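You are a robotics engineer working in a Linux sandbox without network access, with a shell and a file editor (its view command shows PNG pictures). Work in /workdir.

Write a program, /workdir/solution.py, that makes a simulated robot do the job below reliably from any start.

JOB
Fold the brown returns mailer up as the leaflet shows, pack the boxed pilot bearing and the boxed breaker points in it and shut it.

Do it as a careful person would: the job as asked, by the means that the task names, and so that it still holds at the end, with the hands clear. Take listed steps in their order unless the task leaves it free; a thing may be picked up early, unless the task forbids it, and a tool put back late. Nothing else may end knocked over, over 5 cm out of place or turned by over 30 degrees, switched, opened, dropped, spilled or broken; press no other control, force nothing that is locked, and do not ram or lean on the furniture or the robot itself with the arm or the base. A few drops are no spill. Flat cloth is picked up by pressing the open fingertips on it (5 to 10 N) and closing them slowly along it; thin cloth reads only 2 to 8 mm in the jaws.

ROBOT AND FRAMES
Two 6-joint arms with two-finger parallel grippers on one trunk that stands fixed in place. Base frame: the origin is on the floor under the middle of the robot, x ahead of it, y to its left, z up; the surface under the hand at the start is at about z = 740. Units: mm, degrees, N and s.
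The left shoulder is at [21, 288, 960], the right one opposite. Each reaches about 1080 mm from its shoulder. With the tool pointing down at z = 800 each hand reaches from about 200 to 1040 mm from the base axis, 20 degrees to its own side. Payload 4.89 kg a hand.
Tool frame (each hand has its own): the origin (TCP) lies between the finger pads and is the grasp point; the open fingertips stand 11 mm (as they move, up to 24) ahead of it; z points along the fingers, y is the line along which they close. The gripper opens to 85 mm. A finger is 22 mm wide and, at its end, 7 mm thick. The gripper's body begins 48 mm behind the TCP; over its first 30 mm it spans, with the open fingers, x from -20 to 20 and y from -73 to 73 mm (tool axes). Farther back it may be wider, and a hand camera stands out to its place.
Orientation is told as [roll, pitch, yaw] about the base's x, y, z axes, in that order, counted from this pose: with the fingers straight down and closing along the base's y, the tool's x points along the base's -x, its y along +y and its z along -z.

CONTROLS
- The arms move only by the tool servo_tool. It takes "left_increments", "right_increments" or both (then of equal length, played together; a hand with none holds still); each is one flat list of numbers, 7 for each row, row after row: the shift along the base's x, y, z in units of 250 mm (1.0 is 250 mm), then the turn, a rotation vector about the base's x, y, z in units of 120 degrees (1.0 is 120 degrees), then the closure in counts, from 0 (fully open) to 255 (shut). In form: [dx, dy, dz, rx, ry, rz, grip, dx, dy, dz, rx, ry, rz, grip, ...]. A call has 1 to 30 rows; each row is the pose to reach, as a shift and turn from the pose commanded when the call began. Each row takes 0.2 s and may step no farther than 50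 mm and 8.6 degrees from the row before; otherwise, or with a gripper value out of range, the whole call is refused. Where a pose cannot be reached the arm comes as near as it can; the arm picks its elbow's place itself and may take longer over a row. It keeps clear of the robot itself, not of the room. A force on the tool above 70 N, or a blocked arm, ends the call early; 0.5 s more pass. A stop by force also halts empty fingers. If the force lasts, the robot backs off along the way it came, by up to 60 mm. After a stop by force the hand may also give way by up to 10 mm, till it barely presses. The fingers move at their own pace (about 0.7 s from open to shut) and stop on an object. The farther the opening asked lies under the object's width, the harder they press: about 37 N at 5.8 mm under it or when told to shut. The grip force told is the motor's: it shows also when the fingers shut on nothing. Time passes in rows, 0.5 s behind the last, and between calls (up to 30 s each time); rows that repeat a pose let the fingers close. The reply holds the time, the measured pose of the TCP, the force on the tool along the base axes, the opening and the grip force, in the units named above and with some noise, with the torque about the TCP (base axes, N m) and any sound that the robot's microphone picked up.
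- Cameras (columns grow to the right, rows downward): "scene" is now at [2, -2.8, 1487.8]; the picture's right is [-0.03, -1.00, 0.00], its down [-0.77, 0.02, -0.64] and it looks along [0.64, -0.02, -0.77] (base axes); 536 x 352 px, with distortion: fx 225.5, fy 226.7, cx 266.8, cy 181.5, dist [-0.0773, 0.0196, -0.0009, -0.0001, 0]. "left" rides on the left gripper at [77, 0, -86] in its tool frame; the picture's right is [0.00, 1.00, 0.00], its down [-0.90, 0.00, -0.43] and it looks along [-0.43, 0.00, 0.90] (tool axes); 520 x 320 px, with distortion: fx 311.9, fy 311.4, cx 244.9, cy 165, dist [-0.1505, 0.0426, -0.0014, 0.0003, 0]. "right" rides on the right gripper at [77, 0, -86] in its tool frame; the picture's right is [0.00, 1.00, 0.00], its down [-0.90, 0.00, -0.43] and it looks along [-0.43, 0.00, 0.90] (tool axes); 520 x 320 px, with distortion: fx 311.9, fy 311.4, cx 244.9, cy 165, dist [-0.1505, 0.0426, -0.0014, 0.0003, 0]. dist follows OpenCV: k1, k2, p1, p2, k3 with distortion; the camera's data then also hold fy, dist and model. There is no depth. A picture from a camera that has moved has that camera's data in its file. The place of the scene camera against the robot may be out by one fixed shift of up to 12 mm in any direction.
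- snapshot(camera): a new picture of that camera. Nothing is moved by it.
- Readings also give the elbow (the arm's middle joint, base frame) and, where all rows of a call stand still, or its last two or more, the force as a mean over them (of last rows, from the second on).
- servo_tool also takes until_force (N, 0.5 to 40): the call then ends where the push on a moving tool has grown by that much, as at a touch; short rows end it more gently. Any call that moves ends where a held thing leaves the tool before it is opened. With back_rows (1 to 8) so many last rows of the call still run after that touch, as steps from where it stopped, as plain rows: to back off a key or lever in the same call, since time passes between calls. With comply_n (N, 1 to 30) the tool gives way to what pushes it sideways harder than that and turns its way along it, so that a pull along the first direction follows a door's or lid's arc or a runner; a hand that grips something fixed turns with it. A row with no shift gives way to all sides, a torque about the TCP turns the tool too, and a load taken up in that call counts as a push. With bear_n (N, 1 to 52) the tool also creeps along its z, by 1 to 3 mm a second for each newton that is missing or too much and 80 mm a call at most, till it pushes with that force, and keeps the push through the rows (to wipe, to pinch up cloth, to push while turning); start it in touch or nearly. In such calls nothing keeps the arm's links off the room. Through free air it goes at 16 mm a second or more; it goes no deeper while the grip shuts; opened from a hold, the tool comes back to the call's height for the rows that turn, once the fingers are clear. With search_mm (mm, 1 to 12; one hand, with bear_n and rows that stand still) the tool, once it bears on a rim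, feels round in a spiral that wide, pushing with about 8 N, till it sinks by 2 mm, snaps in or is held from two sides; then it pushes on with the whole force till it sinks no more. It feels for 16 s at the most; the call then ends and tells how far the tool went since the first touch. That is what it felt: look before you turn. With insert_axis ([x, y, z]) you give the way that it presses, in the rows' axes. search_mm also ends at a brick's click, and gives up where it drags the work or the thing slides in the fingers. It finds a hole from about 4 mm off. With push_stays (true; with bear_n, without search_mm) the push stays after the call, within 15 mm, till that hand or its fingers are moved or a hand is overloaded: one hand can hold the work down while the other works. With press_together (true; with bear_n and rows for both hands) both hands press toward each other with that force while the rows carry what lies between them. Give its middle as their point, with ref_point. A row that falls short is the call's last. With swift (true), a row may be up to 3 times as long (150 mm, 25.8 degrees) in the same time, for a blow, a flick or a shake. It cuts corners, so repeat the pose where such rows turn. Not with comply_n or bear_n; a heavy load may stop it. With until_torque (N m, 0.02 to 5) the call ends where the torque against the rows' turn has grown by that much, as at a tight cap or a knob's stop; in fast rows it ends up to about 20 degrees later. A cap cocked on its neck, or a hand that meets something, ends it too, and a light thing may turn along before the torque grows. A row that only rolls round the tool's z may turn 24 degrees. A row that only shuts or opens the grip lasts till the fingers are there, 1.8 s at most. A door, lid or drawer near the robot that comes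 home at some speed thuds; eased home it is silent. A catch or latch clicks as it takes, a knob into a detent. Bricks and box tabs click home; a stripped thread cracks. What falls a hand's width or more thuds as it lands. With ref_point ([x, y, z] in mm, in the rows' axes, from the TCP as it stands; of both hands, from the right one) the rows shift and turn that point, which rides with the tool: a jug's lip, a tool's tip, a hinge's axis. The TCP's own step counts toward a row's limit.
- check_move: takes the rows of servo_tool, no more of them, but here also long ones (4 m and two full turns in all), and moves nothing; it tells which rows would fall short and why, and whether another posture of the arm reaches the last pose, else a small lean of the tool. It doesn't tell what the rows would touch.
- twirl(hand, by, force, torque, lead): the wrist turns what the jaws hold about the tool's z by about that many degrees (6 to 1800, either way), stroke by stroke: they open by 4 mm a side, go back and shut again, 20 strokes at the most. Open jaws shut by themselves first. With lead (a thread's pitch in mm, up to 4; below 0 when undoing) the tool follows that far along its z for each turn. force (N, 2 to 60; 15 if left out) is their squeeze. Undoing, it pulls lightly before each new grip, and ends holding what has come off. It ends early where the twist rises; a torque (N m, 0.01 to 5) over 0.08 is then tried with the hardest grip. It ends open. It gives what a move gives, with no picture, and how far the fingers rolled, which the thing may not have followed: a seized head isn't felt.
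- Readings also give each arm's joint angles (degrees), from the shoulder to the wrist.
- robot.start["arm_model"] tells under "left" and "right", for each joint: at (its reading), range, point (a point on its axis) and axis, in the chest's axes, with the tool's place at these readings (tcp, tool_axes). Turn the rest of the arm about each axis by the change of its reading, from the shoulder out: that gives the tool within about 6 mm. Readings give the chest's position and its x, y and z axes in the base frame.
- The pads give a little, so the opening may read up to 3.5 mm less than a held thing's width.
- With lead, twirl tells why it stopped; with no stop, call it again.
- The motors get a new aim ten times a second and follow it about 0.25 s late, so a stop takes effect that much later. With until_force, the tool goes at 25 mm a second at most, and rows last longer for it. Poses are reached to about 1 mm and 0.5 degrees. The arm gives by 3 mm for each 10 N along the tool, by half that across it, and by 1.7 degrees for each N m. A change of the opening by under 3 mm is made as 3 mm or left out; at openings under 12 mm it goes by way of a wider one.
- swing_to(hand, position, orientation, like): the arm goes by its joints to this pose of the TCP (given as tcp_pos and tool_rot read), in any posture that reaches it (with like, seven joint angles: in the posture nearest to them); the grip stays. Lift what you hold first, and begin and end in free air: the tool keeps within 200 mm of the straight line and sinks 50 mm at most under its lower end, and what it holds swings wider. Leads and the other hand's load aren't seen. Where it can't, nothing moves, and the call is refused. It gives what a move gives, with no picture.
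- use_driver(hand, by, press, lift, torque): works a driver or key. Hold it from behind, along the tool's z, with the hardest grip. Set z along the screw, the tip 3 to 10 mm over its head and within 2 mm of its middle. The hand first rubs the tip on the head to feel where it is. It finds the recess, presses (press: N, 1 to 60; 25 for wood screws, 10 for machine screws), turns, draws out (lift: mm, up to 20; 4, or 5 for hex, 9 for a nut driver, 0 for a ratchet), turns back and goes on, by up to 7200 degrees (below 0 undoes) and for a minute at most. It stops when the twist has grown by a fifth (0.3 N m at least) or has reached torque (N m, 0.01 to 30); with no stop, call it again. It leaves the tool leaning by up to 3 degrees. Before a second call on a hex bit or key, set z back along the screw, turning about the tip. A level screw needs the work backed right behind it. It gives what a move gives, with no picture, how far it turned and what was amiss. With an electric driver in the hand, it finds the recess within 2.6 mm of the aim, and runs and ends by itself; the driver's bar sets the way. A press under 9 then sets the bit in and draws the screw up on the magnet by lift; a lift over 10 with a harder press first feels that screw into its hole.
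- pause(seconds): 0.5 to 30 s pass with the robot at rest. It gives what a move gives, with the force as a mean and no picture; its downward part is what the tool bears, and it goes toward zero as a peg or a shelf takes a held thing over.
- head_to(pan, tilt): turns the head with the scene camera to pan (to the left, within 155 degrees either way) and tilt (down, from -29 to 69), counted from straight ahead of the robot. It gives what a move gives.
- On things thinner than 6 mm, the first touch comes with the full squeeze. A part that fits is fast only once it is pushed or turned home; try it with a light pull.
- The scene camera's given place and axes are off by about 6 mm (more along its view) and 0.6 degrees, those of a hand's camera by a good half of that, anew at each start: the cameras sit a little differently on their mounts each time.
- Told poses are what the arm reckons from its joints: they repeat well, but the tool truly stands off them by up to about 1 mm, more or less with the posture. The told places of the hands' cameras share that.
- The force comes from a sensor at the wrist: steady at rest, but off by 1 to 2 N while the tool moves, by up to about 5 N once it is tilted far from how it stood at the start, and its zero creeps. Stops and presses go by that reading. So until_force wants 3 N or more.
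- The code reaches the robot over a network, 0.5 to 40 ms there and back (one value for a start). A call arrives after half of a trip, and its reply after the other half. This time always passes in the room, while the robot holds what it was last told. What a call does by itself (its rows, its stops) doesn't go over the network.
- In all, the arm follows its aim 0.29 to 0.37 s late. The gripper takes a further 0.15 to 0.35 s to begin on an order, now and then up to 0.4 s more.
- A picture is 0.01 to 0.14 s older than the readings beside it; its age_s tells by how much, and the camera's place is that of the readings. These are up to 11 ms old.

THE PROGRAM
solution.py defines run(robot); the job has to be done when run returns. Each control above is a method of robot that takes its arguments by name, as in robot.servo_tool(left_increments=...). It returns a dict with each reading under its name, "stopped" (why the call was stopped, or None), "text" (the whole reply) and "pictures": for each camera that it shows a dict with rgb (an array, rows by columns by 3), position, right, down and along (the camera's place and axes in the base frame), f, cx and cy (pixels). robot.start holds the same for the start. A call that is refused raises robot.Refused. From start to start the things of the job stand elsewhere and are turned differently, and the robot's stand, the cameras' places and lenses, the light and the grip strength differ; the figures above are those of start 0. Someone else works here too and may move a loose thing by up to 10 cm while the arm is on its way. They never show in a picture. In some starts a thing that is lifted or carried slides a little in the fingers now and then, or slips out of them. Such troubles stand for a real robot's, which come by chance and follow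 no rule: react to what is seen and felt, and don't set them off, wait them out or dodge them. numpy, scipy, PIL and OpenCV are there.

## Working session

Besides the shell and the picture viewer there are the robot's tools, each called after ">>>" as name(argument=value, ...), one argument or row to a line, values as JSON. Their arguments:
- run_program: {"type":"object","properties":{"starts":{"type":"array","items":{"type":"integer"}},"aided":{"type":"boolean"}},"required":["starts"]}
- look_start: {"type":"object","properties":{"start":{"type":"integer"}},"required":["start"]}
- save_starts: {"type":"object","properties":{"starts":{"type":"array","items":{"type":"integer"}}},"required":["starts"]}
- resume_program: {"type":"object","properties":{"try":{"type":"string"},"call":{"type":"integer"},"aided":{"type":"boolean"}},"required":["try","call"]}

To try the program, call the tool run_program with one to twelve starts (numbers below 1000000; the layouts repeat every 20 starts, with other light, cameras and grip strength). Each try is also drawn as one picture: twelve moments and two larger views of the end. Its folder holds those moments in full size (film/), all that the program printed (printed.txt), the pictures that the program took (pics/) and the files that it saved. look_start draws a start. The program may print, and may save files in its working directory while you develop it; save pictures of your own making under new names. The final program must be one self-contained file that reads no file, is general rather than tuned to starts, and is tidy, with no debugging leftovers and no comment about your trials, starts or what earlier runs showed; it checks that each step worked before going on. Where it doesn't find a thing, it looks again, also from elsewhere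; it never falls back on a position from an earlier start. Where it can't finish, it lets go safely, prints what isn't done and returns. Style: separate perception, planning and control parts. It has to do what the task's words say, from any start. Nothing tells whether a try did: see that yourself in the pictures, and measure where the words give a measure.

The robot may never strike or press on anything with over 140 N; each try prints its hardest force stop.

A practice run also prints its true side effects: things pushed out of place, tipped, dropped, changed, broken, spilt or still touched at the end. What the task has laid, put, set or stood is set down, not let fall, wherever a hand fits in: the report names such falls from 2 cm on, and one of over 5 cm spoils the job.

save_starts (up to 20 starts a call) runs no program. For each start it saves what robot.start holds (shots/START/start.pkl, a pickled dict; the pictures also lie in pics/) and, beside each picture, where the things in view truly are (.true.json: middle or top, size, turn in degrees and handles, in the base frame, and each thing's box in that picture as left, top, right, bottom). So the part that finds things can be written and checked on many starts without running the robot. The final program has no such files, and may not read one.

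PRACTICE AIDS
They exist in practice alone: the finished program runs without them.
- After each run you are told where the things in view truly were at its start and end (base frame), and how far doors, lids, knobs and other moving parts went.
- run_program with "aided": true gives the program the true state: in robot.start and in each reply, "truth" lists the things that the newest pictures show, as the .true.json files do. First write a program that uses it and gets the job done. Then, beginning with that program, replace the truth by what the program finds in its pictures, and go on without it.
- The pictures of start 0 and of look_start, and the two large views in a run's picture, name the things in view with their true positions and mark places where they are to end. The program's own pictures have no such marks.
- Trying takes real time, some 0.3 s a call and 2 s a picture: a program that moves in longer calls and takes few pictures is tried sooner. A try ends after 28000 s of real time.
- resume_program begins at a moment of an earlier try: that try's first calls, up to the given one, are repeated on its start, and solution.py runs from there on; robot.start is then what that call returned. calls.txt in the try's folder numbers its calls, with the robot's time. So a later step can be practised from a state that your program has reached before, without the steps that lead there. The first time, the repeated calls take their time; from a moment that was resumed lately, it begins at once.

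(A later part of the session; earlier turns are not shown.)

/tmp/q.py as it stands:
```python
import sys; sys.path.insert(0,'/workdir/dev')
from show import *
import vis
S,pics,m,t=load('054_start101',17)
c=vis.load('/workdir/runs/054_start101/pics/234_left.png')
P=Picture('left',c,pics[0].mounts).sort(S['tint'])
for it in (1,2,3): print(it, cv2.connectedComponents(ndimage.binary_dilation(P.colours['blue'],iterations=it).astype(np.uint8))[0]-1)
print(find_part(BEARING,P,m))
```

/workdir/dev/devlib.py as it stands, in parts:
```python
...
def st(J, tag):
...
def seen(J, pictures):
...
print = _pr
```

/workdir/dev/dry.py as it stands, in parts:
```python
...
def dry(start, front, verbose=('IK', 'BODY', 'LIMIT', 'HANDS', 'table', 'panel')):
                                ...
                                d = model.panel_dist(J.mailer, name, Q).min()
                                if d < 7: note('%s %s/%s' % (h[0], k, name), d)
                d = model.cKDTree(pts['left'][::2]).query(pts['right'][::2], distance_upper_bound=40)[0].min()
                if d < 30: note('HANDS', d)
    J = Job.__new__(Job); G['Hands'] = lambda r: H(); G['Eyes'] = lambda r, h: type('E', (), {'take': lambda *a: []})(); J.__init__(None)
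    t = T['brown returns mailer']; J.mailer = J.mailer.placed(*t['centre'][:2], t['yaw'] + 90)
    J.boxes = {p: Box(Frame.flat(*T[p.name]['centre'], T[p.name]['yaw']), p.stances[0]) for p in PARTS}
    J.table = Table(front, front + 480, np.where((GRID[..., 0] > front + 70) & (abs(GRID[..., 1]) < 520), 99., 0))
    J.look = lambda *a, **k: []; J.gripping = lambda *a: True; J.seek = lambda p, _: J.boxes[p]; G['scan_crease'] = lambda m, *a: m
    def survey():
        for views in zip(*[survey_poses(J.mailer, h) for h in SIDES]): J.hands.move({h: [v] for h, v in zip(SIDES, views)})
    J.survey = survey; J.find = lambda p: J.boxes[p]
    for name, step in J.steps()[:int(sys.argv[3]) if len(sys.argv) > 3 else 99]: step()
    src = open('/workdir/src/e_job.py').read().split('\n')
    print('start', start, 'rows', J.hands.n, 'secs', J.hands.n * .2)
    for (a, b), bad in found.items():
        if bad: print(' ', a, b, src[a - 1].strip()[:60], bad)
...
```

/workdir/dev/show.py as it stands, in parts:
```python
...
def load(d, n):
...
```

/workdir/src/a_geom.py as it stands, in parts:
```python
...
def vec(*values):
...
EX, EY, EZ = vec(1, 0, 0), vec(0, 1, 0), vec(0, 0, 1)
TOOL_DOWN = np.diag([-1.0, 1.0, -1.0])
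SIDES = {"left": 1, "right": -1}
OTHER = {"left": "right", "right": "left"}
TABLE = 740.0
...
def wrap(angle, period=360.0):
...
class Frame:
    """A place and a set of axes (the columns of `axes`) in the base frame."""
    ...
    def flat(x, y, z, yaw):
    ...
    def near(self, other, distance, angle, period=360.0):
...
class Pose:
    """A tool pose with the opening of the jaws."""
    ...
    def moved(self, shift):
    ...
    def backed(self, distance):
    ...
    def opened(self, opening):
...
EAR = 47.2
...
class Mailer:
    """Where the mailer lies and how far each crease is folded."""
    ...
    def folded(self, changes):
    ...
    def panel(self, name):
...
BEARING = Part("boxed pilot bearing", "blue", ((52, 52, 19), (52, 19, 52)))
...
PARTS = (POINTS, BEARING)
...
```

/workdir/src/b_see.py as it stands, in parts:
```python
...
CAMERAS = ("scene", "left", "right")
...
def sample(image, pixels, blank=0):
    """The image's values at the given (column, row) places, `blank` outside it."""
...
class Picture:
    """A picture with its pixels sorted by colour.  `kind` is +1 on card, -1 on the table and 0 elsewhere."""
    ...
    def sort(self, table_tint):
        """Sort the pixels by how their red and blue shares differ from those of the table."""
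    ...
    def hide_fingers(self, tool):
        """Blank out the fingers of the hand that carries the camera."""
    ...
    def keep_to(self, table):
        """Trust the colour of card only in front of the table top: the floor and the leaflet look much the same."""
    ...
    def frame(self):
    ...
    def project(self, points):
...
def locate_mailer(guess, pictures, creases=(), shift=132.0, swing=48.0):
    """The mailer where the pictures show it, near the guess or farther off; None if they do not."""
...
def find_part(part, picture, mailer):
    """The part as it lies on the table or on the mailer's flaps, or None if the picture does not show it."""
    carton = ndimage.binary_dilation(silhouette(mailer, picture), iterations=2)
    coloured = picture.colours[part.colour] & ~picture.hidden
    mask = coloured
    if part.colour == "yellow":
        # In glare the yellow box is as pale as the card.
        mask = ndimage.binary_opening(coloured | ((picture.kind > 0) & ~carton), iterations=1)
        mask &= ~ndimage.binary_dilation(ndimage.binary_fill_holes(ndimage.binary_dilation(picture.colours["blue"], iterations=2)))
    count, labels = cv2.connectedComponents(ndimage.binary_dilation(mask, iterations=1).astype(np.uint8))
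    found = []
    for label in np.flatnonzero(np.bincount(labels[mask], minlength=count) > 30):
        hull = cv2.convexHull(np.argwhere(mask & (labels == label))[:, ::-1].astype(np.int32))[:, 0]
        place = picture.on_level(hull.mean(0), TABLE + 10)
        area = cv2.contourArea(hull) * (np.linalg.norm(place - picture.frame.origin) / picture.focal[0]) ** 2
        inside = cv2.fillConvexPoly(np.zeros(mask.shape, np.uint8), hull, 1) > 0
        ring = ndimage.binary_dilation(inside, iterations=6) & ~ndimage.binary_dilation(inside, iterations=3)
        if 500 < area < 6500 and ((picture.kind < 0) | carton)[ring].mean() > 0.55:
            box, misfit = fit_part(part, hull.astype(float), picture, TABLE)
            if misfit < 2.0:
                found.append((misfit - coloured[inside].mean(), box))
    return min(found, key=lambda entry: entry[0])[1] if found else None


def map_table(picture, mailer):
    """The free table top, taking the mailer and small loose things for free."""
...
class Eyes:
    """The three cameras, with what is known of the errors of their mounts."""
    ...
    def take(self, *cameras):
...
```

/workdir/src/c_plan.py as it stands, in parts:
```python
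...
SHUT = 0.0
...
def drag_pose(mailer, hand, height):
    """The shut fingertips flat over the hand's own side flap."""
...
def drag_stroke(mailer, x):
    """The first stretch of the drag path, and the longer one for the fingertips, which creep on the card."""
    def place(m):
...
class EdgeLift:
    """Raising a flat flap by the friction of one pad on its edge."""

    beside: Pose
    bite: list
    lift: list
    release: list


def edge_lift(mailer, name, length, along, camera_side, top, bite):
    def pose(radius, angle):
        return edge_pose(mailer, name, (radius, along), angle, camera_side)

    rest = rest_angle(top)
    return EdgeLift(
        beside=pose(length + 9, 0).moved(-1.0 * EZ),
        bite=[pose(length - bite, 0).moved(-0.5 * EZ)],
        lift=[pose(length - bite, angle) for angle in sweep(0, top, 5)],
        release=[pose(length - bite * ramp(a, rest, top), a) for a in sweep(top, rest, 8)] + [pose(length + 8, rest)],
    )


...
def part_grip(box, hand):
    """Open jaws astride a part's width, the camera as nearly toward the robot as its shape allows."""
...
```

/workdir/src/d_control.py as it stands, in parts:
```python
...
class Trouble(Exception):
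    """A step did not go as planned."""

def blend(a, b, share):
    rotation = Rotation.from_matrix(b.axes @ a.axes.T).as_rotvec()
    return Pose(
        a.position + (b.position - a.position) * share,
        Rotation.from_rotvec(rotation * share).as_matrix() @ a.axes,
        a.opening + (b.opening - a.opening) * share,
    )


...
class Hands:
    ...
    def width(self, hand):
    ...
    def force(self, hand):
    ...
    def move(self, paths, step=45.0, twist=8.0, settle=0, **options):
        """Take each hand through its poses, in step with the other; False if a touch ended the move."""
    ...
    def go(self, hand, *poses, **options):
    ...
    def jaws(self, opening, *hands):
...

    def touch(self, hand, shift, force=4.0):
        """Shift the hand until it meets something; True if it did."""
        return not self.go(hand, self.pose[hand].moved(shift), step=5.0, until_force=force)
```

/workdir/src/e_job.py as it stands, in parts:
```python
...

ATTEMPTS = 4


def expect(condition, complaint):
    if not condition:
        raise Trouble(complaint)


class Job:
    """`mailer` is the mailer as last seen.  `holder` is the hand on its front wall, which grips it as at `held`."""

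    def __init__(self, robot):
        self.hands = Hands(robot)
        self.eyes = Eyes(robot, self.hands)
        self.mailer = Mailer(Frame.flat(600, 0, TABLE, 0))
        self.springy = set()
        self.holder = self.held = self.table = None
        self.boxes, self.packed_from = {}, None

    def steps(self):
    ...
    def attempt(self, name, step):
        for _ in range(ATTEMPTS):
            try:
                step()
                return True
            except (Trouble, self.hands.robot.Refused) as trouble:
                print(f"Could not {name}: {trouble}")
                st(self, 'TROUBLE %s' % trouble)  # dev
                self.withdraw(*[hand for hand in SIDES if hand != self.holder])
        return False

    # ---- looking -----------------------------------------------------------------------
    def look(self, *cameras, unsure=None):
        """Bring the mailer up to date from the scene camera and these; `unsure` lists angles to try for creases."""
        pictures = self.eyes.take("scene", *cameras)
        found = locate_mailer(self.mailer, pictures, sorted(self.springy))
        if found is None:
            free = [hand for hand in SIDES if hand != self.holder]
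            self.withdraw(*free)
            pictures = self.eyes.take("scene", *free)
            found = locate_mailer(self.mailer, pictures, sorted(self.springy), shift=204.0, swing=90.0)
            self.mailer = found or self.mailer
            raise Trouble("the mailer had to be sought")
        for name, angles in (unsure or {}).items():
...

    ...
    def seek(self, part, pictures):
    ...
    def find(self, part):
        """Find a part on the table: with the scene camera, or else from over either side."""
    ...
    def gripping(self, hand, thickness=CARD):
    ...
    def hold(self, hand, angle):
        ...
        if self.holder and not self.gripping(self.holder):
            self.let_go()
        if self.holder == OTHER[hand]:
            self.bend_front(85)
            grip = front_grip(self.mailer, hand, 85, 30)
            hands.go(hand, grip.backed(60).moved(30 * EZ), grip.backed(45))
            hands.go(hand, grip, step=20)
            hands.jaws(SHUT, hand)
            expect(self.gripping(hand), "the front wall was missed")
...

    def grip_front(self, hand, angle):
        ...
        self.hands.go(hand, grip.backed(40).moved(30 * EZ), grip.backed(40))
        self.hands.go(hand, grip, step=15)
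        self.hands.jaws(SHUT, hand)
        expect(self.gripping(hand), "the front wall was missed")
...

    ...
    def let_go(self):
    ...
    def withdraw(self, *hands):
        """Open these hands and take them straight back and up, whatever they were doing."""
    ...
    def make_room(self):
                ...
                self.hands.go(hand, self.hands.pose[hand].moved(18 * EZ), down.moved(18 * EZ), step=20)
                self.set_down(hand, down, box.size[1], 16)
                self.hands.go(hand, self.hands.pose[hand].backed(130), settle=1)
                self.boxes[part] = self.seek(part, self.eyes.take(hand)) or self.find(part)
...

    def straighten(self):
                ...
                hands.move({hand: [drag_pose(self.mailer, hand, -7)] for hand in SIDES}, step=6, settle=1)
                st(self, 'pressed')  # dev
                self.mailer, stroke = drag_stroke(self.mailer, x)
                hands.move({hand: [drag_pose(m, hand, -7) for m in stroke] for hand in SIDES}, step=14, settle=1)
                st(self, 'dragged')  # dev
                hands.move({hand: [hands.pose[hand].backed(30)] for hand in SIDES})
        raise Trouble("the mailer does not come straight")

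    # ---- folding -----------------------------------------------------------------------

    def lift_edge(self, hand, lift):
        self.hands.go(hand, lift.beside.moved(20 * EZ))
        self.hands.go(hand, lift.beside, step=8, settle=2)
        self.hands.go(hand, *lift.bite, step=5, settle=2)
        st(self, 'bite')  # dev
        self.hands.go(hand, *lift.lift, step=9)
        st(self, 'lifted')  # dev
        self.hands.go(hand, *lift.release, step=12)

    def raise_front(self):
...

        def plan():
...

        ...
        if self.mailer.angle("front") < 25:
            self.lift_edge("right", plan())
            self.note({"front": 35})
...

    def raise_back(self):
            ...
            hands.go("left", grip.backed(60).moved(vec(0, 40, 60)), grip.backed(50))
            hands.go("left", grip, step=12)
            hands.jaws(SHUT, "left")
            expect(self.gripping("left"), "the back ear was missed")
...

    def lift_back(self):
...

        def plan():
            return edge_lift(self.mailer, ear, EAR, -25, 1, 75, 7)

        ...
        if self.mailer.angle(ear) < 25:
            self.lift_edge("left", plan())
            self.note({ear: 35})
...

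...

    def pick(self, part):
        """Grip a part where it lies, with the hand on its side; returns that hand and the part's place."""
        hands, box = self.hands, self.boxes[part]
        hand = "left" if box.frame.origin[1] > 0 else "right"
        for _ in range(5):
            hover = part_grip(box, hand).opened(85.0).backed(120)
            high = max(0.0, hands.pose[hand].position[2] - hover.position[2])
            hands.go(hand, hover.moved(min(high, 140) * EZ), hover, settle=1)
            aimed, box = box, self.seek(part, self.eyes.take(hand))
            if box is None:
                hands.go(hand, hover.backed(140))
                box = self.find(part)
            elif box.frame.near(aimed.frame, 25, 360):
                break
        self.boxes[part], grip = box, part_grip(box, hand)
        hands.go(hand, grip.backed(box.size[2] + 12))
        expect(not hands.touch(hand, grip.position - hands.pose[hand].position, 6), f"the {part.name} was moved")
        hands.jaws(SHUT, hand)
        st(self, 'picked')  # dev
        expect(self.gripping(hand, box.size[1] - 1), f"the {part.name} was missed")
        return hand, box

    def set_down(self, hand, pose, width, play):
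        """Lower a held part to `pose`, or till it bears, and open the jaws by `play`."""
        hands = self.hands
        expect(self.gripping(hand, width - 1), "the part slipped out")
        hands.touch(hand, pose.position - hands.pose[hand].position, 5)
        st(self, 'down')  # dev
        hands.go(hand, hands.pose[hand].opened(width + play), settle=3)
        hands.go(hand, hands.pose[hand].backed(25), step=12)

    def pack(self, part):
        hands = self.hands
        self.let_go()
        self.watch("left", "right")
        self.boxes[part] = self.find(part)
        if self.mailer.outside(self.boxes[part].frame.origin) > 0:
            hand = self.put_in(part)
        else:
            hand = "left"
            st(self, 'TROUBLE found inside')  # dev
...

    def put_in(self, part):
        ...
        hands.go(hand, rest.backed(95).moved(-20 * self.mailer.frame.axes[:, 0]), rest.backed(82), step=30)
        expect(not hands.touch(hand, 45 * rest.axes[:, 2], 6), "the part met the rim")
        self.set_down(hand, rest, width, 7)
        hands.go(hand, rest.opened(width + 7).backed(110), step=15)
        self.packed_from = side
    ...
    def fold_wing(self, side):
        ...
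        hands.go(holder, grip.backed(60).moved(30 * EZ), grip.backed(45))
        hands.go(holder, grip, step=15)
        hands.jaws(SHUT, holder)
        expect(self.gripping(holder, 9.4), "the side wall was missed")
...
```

```bash
cd /workdir && python3 - <<'E'
import re
def sub(p,a,b,n=1):
    t=open(p).read(); assert t.count(a)>=1,(p,a); open(p,'w').write(t.replace(a,b) if n==0 else t.replace(a,b,n))
B,C,D,J='src/b_see.py','src/c_plan.py','src/d_control.py','src/e_job.py'
sub(B,'''    if part.colour == "yellow":
        # In glare the yellow box is as pale as the card.
        mask = ndimage.binary_opening(coloured | ((picture.kind > 0) & ~carton), iterations=1)
        mask &= ~ndimage.binary_dilation(ndimage.binary_fill_holes(ndimage.binary_dilation(picture.colours["blue"], iterations=2)))
    count, labels = cv2.connectedComponents(ndimage.binary_dilation(mask, iterations=1).astype(np.uint8))
''','''    # The print cuts a box's colour into pieces, up to some 6 mm apart.
    bridge = max(1, round(3.0 * picture.focal[0] / (picture.frame.origin[2] - TABLE)))
    if part.colour == "yellow":
        # In glare the yellow box is as pale as the card.
        mask = ndimage.binary_opening(coloured | ((picture.kind > 0) & ~carton), iterations=1)
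        mask &= ~ndimage.binary_fill_holes(ndimage.binary_dilation(picture.colours["blue"], iterations=bridge + 1))
    count, labels = cv2.connectedComponents(ndimage.binary_dilation(mask, iterations=bridge).astype(np.uint8))
''')
sub(C,'''    beside: Pose
    bite: list
    lift: list
    release: list
''','''    outward: np.ndarray
    beside: Pose
    bite: Pose
    lift: list
    release: list
''')
sub(C,'''        beside=pose(length + 9, 0).moved(-1.0 * EZ),
        bite=[pose(length - bite, 0).moved(-0.5 * EZ)],''','''        outward=mailer.folded({name: 0.0}).panel(name).axes[:, 0],
        beside=pose(length + 9, 0).moved(-1.0 * EZ),
        bite=pose(length - bite, 0).moved(-0.5 * EZ),''')
sub(D,'''def blend(a, b, share):''','''def expect(condition, complaint):
    if not condition:
        raise Trouble(complaint)


def blend(a, b, share):''')
sub(D,'''    def touch(self, hand, shift, force=4.0):
        """Shift the hand until it meets something; True if it did."""
        return not self.go(hand, self.pose[hand].moved(shift), step=5.0, until_force=force)''','''    def feel(self, hand, pose, force):
        """Go slowly toward a pose until the hand meets something; True if it got there."""
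        return self.go(hand, pose, step=5.0, until_force=force)

    def enter(self, hand, pose):
        """Go to a pose among things, through what should be free air."""
        expect(self.feel(hand, pose, 7.0), "something was in the way")''')
sub(J,'''

def expect(condition, complaint):
    if not condition:
        raise Trouble(complaint)
''','''EDGE_STIFFNESS = 1.4  # N for each mm that a pad bites on a flap's edge
''')
sub(J,'''ATTEMPTS = 4
EDGE''','''ATTEMPTS = 4
EDGE''')
sub(J,'''    """`mailer` is the mailer as last seen.  `holder` is the hand on its front wall, which grips it as at `held`."""
''','''    """The state of the job and its steps.

    `mailer` is the mailer as last seen.  `holder` is the hand on its front wall, which grips it as at `held`.
    `cargo` gives, for a hand that carries a part, the pose in which it took the part and the part's width.
    """
''')
sub(J,'''        self.boxes, self.packed_from = {}, None
''','''        self.boxes, self.cargo, self.packed_from = {}, {}, None
        self.failures = 0
''')
sub(J,'''        for _ in range(ATTEMPTS):
            try:
                step()
''','''        for self.failures in range(ATTEMPTS):
            try:
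                if self.failures and self.table:
                    self.look(*self.free)
                step()
''')
sub(J,'''                self.withdraw(*[hand for hand in SIDES if hand != self.holder])
        return False
''','''                self.withdraw(*self.free)
        return False

    @property
    def free(self):
        return [hand for hand in SIDES if hand != self.holder]
''')
sub(J,'''            free = [hand for hand in SIDES if hand != self.holder]
            self.withdraw(*free)
            pictures = self.eyes.take("scene", *free)
''','''            self.withdraw(*self.free)
            pictures = self.eyes.take("scene", *self.free)
''')
sub(J,'''            hands.go(hand, grip, step=20)
''','''            hands.enter(hand, grip)
''')
sub(J,'''        self.hands.go(hand, grip, step=15)
''','''        self.hands.enter(hand, grip)
''')
sub(J,'''                    self.let_go()
                pose = self.hands.pose[hand]
''','''                    self.let_go()
                if hand in self.cargo:
                    self.put_back(hand)
                pose = self.hands.pose[hand]
''')
sub(J,'''                self.set_down(hand, down, box.size[1], 16)
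''','''                self.set_down(hand, down, 16)
''')
sub(J,'''                st(self, 'pressed')  # dev
                self.mailer, stroke = drag_stroke(self.mailer, x)
                hands.move({hand: [drag_pose(m, hand, -7) for m in stroke] for hand in SIDES}, step=14, settle=1)
                st(self, 'dragged')  # dev
''','''                st(self, 'pressed')  # dev
                pressed = self.mailer
                self.look("left", "right")
                if self.mailer.frame.near(pressed.frame, 15, 8):
                    self.mailer, stroke = drag_stroke(pressed, x)
                    hands.move({hand: [drag_pose(m, hand, -7) for m in stroke] for hand in SIDES}, step=14, settle=1)
                    st(self, 'dragged')  # dev
''')
sub(J,'''    def lift_edge(self, hand, lift):
        self.hands.go(hand, lift.beside.moved(20 * EZ))
        self.hands.go(hand, lift.beside, step=8, settle=2)
        self.hands.go(hand, *lift.bite, step=5, settle=2)
        st(self, 'bite')  # dev
        self.hands.go(hand, *lift.lift, step=9)
        st(self, 'lifted')  # dev
        self.hands.go(hand, *lift.release, step=12)
''','''    def lift_edge(self, hand, lift, push):
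        """Press a pad against a flat flap's edge with `push` newtons, and raise the flap by it."""
        hands, deeper = self.hands, 0.0
        hands.go(hand, lift.beside.moved(20 * EZ))
        hands.go(hand, lift.beside, step=8, settle=2)
        idle = hands.force(hand)
        hands.go(hand, lift.bite, step=5, settle=2)
        for _ in range(3):
            missing = push - (hands.force(hand) - idle) @ lift.outward
            st(self, 'bite %.1f' % missing)  # dev
            if abs(missing) > 1.5:
                deeper = np.clip(deeper + missing / EDGE_STIFFNESS, -4.0, 7.0)
                hands.go(hand, lift.bite.moved(-deeper * lift.outward), step=5, settle=2)
        hands.go(hand, *[pose.moved(-deeper * lift.outward) for pose in lift.lift], step=9)
        st(self, 'lifted')  # dev
        hands.go(hand, *[pose.moved(-deeper * lift.outward) for pose in lift.release], step=12)
''')
sub(J,'''self.lift_edge("right", plan())''','''self.lift_edge("right", plan(), 12.0 + 2 * self.failures)''')
sub(J,'''self.lift_edge("left", plan())''','''self.lift_edge("left", plan(), 9.5 + 1.5 * self.failures)''')
sub(J,'''edge_lift(self.mailer, ear, EAR, -25, 1, 75, 7)''','''edge_lift(self.mailer, ear, EAR, -25, 1, 75, 9)''')
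sub(J,'''            hands.go("left", grip, step=12)
''','''            hands.enter("left", grip)
''')
t=open(J).read()
a=t.index('    def pick(self, part):'); b=t.index('    def pack(self, part):')
t=t[:a]+'''    def pick(self, part):
        """Grip a part where it lies, with the hand on its side; returns that hand and the part's place."""
        hands, box = self.hands, self.boxes[part]
        hand = "left" if box.frame.origin[1] > 0 else "right"
        for _ in range(5):
            hover = part_grip(box, hand).opened(85.0).backed(120)
            high = max(0.0, hands.pose[hand].position[2] - hover.position[2])
            hands.go(hand, hover.moved(min(high, 140) * EZ), hover, settle=1)
            aimed, box = box, self.seek(part, self.eyes.take(hand))
            if box is None:
                hands.go(hand, hover.backed(140))
                box = self.find(part)
            elif box.frame.near(aimed.frame, 25, 360):
                hands.go(hand, part_grip(box, hand).backed(box.size[2] + 12), settle=1)
                aimed, box = box, self.seek(part, self.eyes.take(hand)) or box
                if box.frame.near(aimed.frame, 6, 10, 90):
                    box = aimed
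                    break
        self.boxes[part], grip = box, part_grip(box, hand)
        hands.go(hand, grip.backed(box.size[2] + 12))
        hands.enter(hand, grip)
        hands.jaws(SHUT, hand)
        st(self, 'picked')  # dev
        expect(self.gripping(hand, box.size[1] - 1), f"the {part.name} was missed")
        self.cargo[hand] = hands.pose[hand], box.size[1]
        return hand, box

    def carrying(self, hand):
        return self.gripping(hand, self.cargo[hand][1] - 1)

    def set_down(self, hand, pose, play):
        """Lower the carried part to `pose`, or till it bears, and open the jaws by `play`."""
        hands = self.hands
        expect(self.carrying(hand), "the part slipped out")
        hands.feel(hand, pose, 5.0)
        st(self, 'down')  # dev
        hands.go(hand, hands.pose[hand].opened(self.cargo.pop(hand)[1] + play), settle=3)
        hands.go(hand, hands.pose[hand].backed(25), step=12)

    def put_back(self, hand):
        """Return the carried part, if it is still in the jaws, to where it was taken from."""
        if self.carrying(hand):
            pose, taken = self.hands.pose[hand], self.cargo[hand][0]
            high = pose.backed(max(0.0, TABLE + 130 - pose.position[2]))
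            self.hands.go(hand, high, taken.backed(high.position[2] - taken.position[2]), taken.backed(25), step=25)
            self.set_down(hand, taken, 16)
        self.cargo.pop(hand, None)

'''+t[b:]
open(J,'w').write(t)
sub(J,'''        expect(self.gripping(hand, width - 1), "the part slipped out")
        self.look(OTHER''','''        expect(self.carrying(hand), "the part slipped out")
        self.look(OTHER''')
sub(J,'''        expect(not hands.touch(hand, 45 * rest.axes[:, 2], 6), "the part met the rim")
        self.set_down(hand, rest, width, 7)
''','''        hands.enter(hand, rest.backed(37))
        self.set_down(hand, rest, 7)
''')
sub(J,'''        hands.go(holder, grip, step=15)
''','''        hands.enter(holder, grip)
''')
E
sed -i 's/J.gripping = lambda \*a: True;/J.gripping = lambda *a: True; J.carrying = lambda *a: True;/' dev/dry.py
python3 dev/dry.py 2 375 | cut -c1-220; python3 dev/build.py dev
```

```text
start 2 rows 2024 secs 404.8
  284 0 hands.move({"left": [pin.moved(60 * EZ), pin.moved(8 * EZ)], {'HANDS': 28}
  261 289 hands.go(hand, lift.beside.moved(20 * EZ)) {'HANDS': 29}
  262 289 hands.go(hand, lift.beside, step=8, settle=2) {'HANDS': 21}
  264 289 hands.go(hand, lift.bite, step=5, settle=2) {'HANDS': 19}
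  270 289 hands.go(hand, lift.bite.moved(-deeper * lift.outward), step {'HANDS': 20}
  271 289 hands.go(hand, *[pose.moved(-deeper * lift.outward) for pose {'HANDS': 22}
  348 303 hands.go("right", hands.pose["right"].moved(vec(0, -130, 30) {'r BODY elbow': 1}
  536 0 hands.go("left", *path.catch[1:], step=4, twist=3, settle=1) {'l body/tuck': 0}
  512 538 self.hands.go("left", pose, step=8, twist=4, settle=1) {'l body/tuck': 0}
  546 0 hands.move({"left": [hands.pose["left"].moved(80 * EZ)], "ri {'l link/tuck': 0}
```

```bash
cd /workdir && cat > dev/parts.py <<'E'
# regression of the part finder on the saved starts
import sys; sys.path.insert(0,'/workdir/dev')
from show import *
import json,glob,os
b_see.log=lambda *a:None
class R: pass
n=0
for i in sorted(map(int,os.listdir('/workdir/shots'))):
    st=pickle.load(open('/workdir/shots/%d/start.pkl'%i,'rb')); r=R(); r.start=st; E=Eyes(r,None); TT={}
    for c in CAMERAS:
        t=json.load(open('/workdir/shots/%d/pics/000_%s.true.json'%(i,c))); TT[c]={x['name']:x for x in (t if isinstance(t,list) else t.get('things',t))}
    t=TT['scene']['brown returns mailer']; t=Mailer(Frame.flat(*t['centre'][:2],TABLE,t['yaw']+90)); out=''
    for c in CAMERAS:
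        P=Picture(c,st['pictures'][c],E.mounts).sort(E.table_tint)
        if c!='scene': P.hide_fingers(Pose(vec(*st[c+'_tcp_pos']),Rotation.from_euler('xyz',st[c+'_tool_rot'],degrees=True).as_matrix()@TOOL_DOWN,85))
        m=locate_mailer(t,[P],shift=36,swing=6) or t
        if c=='scene': tb=map_table(P,m)
        P.keep_to(tb)
        for part in PARTS:
            b=find_part(part,P,m); q=TT[c].get(part.name); n+=1
            if q and not b: 
                px=P.project(vec(*q['centre']))
                if 25<px[0]<P.kind.shape[1]-25 and 25<px[1]<P.kind.shape[0]-25 and not sample(P.hidden,px[None])[0]: out+=' %s:%s MISSED at %s'%(c,part.colour,px.round())
            if b:
                q=TT['scene'].get(part.name) or q; e=np.linalg.norm(b.frame.origin[:2]-(q['centre'][:2] if q else 0))
                if e>(25 if c=='scene' else 9) or b.size!=part.stances[0] or (c!='scene' and abs(wrap(b.frame.yaw-q['yaw'],90 if part is BEARING else 180))>6): out+=' %s:%s off %.0f %s'%(c,part.colour,e,b.size)
    if out: print(i,out)
print(n)
E
python3 dev/parts.py; python3 /tmp/q.py
```

```text
2  scene:blue off 30 (52, 52, 19)
7  scene:yellow off 29 (56, 36, 18) scene:blue off 27 (52, 52, 19)
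10  right:yellow off 1 (56, 36, 18)
15  left:blue MISSED at [333. 213.]
19  scene:blue off 26 (52, 52, 19)
101  scene:yellow off 27 (56, 36, 18)
106  right:yellow off 9 (56, 36, 18)
110  scene:yellow off 32 (56, 36, 18) scene:blue off 30 (52, 52, 19)
204
1 8
2 1
3 1
Box(frame=Frame(origin=array([462.81857991, 306.64238163, 749.5       ]), axes=array([[ 0.86558128, -0.50076846,  0.        ],
       [ 0.50076846,  0.86558128,  0.        ],
       [ 0.        ,  0.        ,  1.        ]])), size=(52, 52, 19))
```

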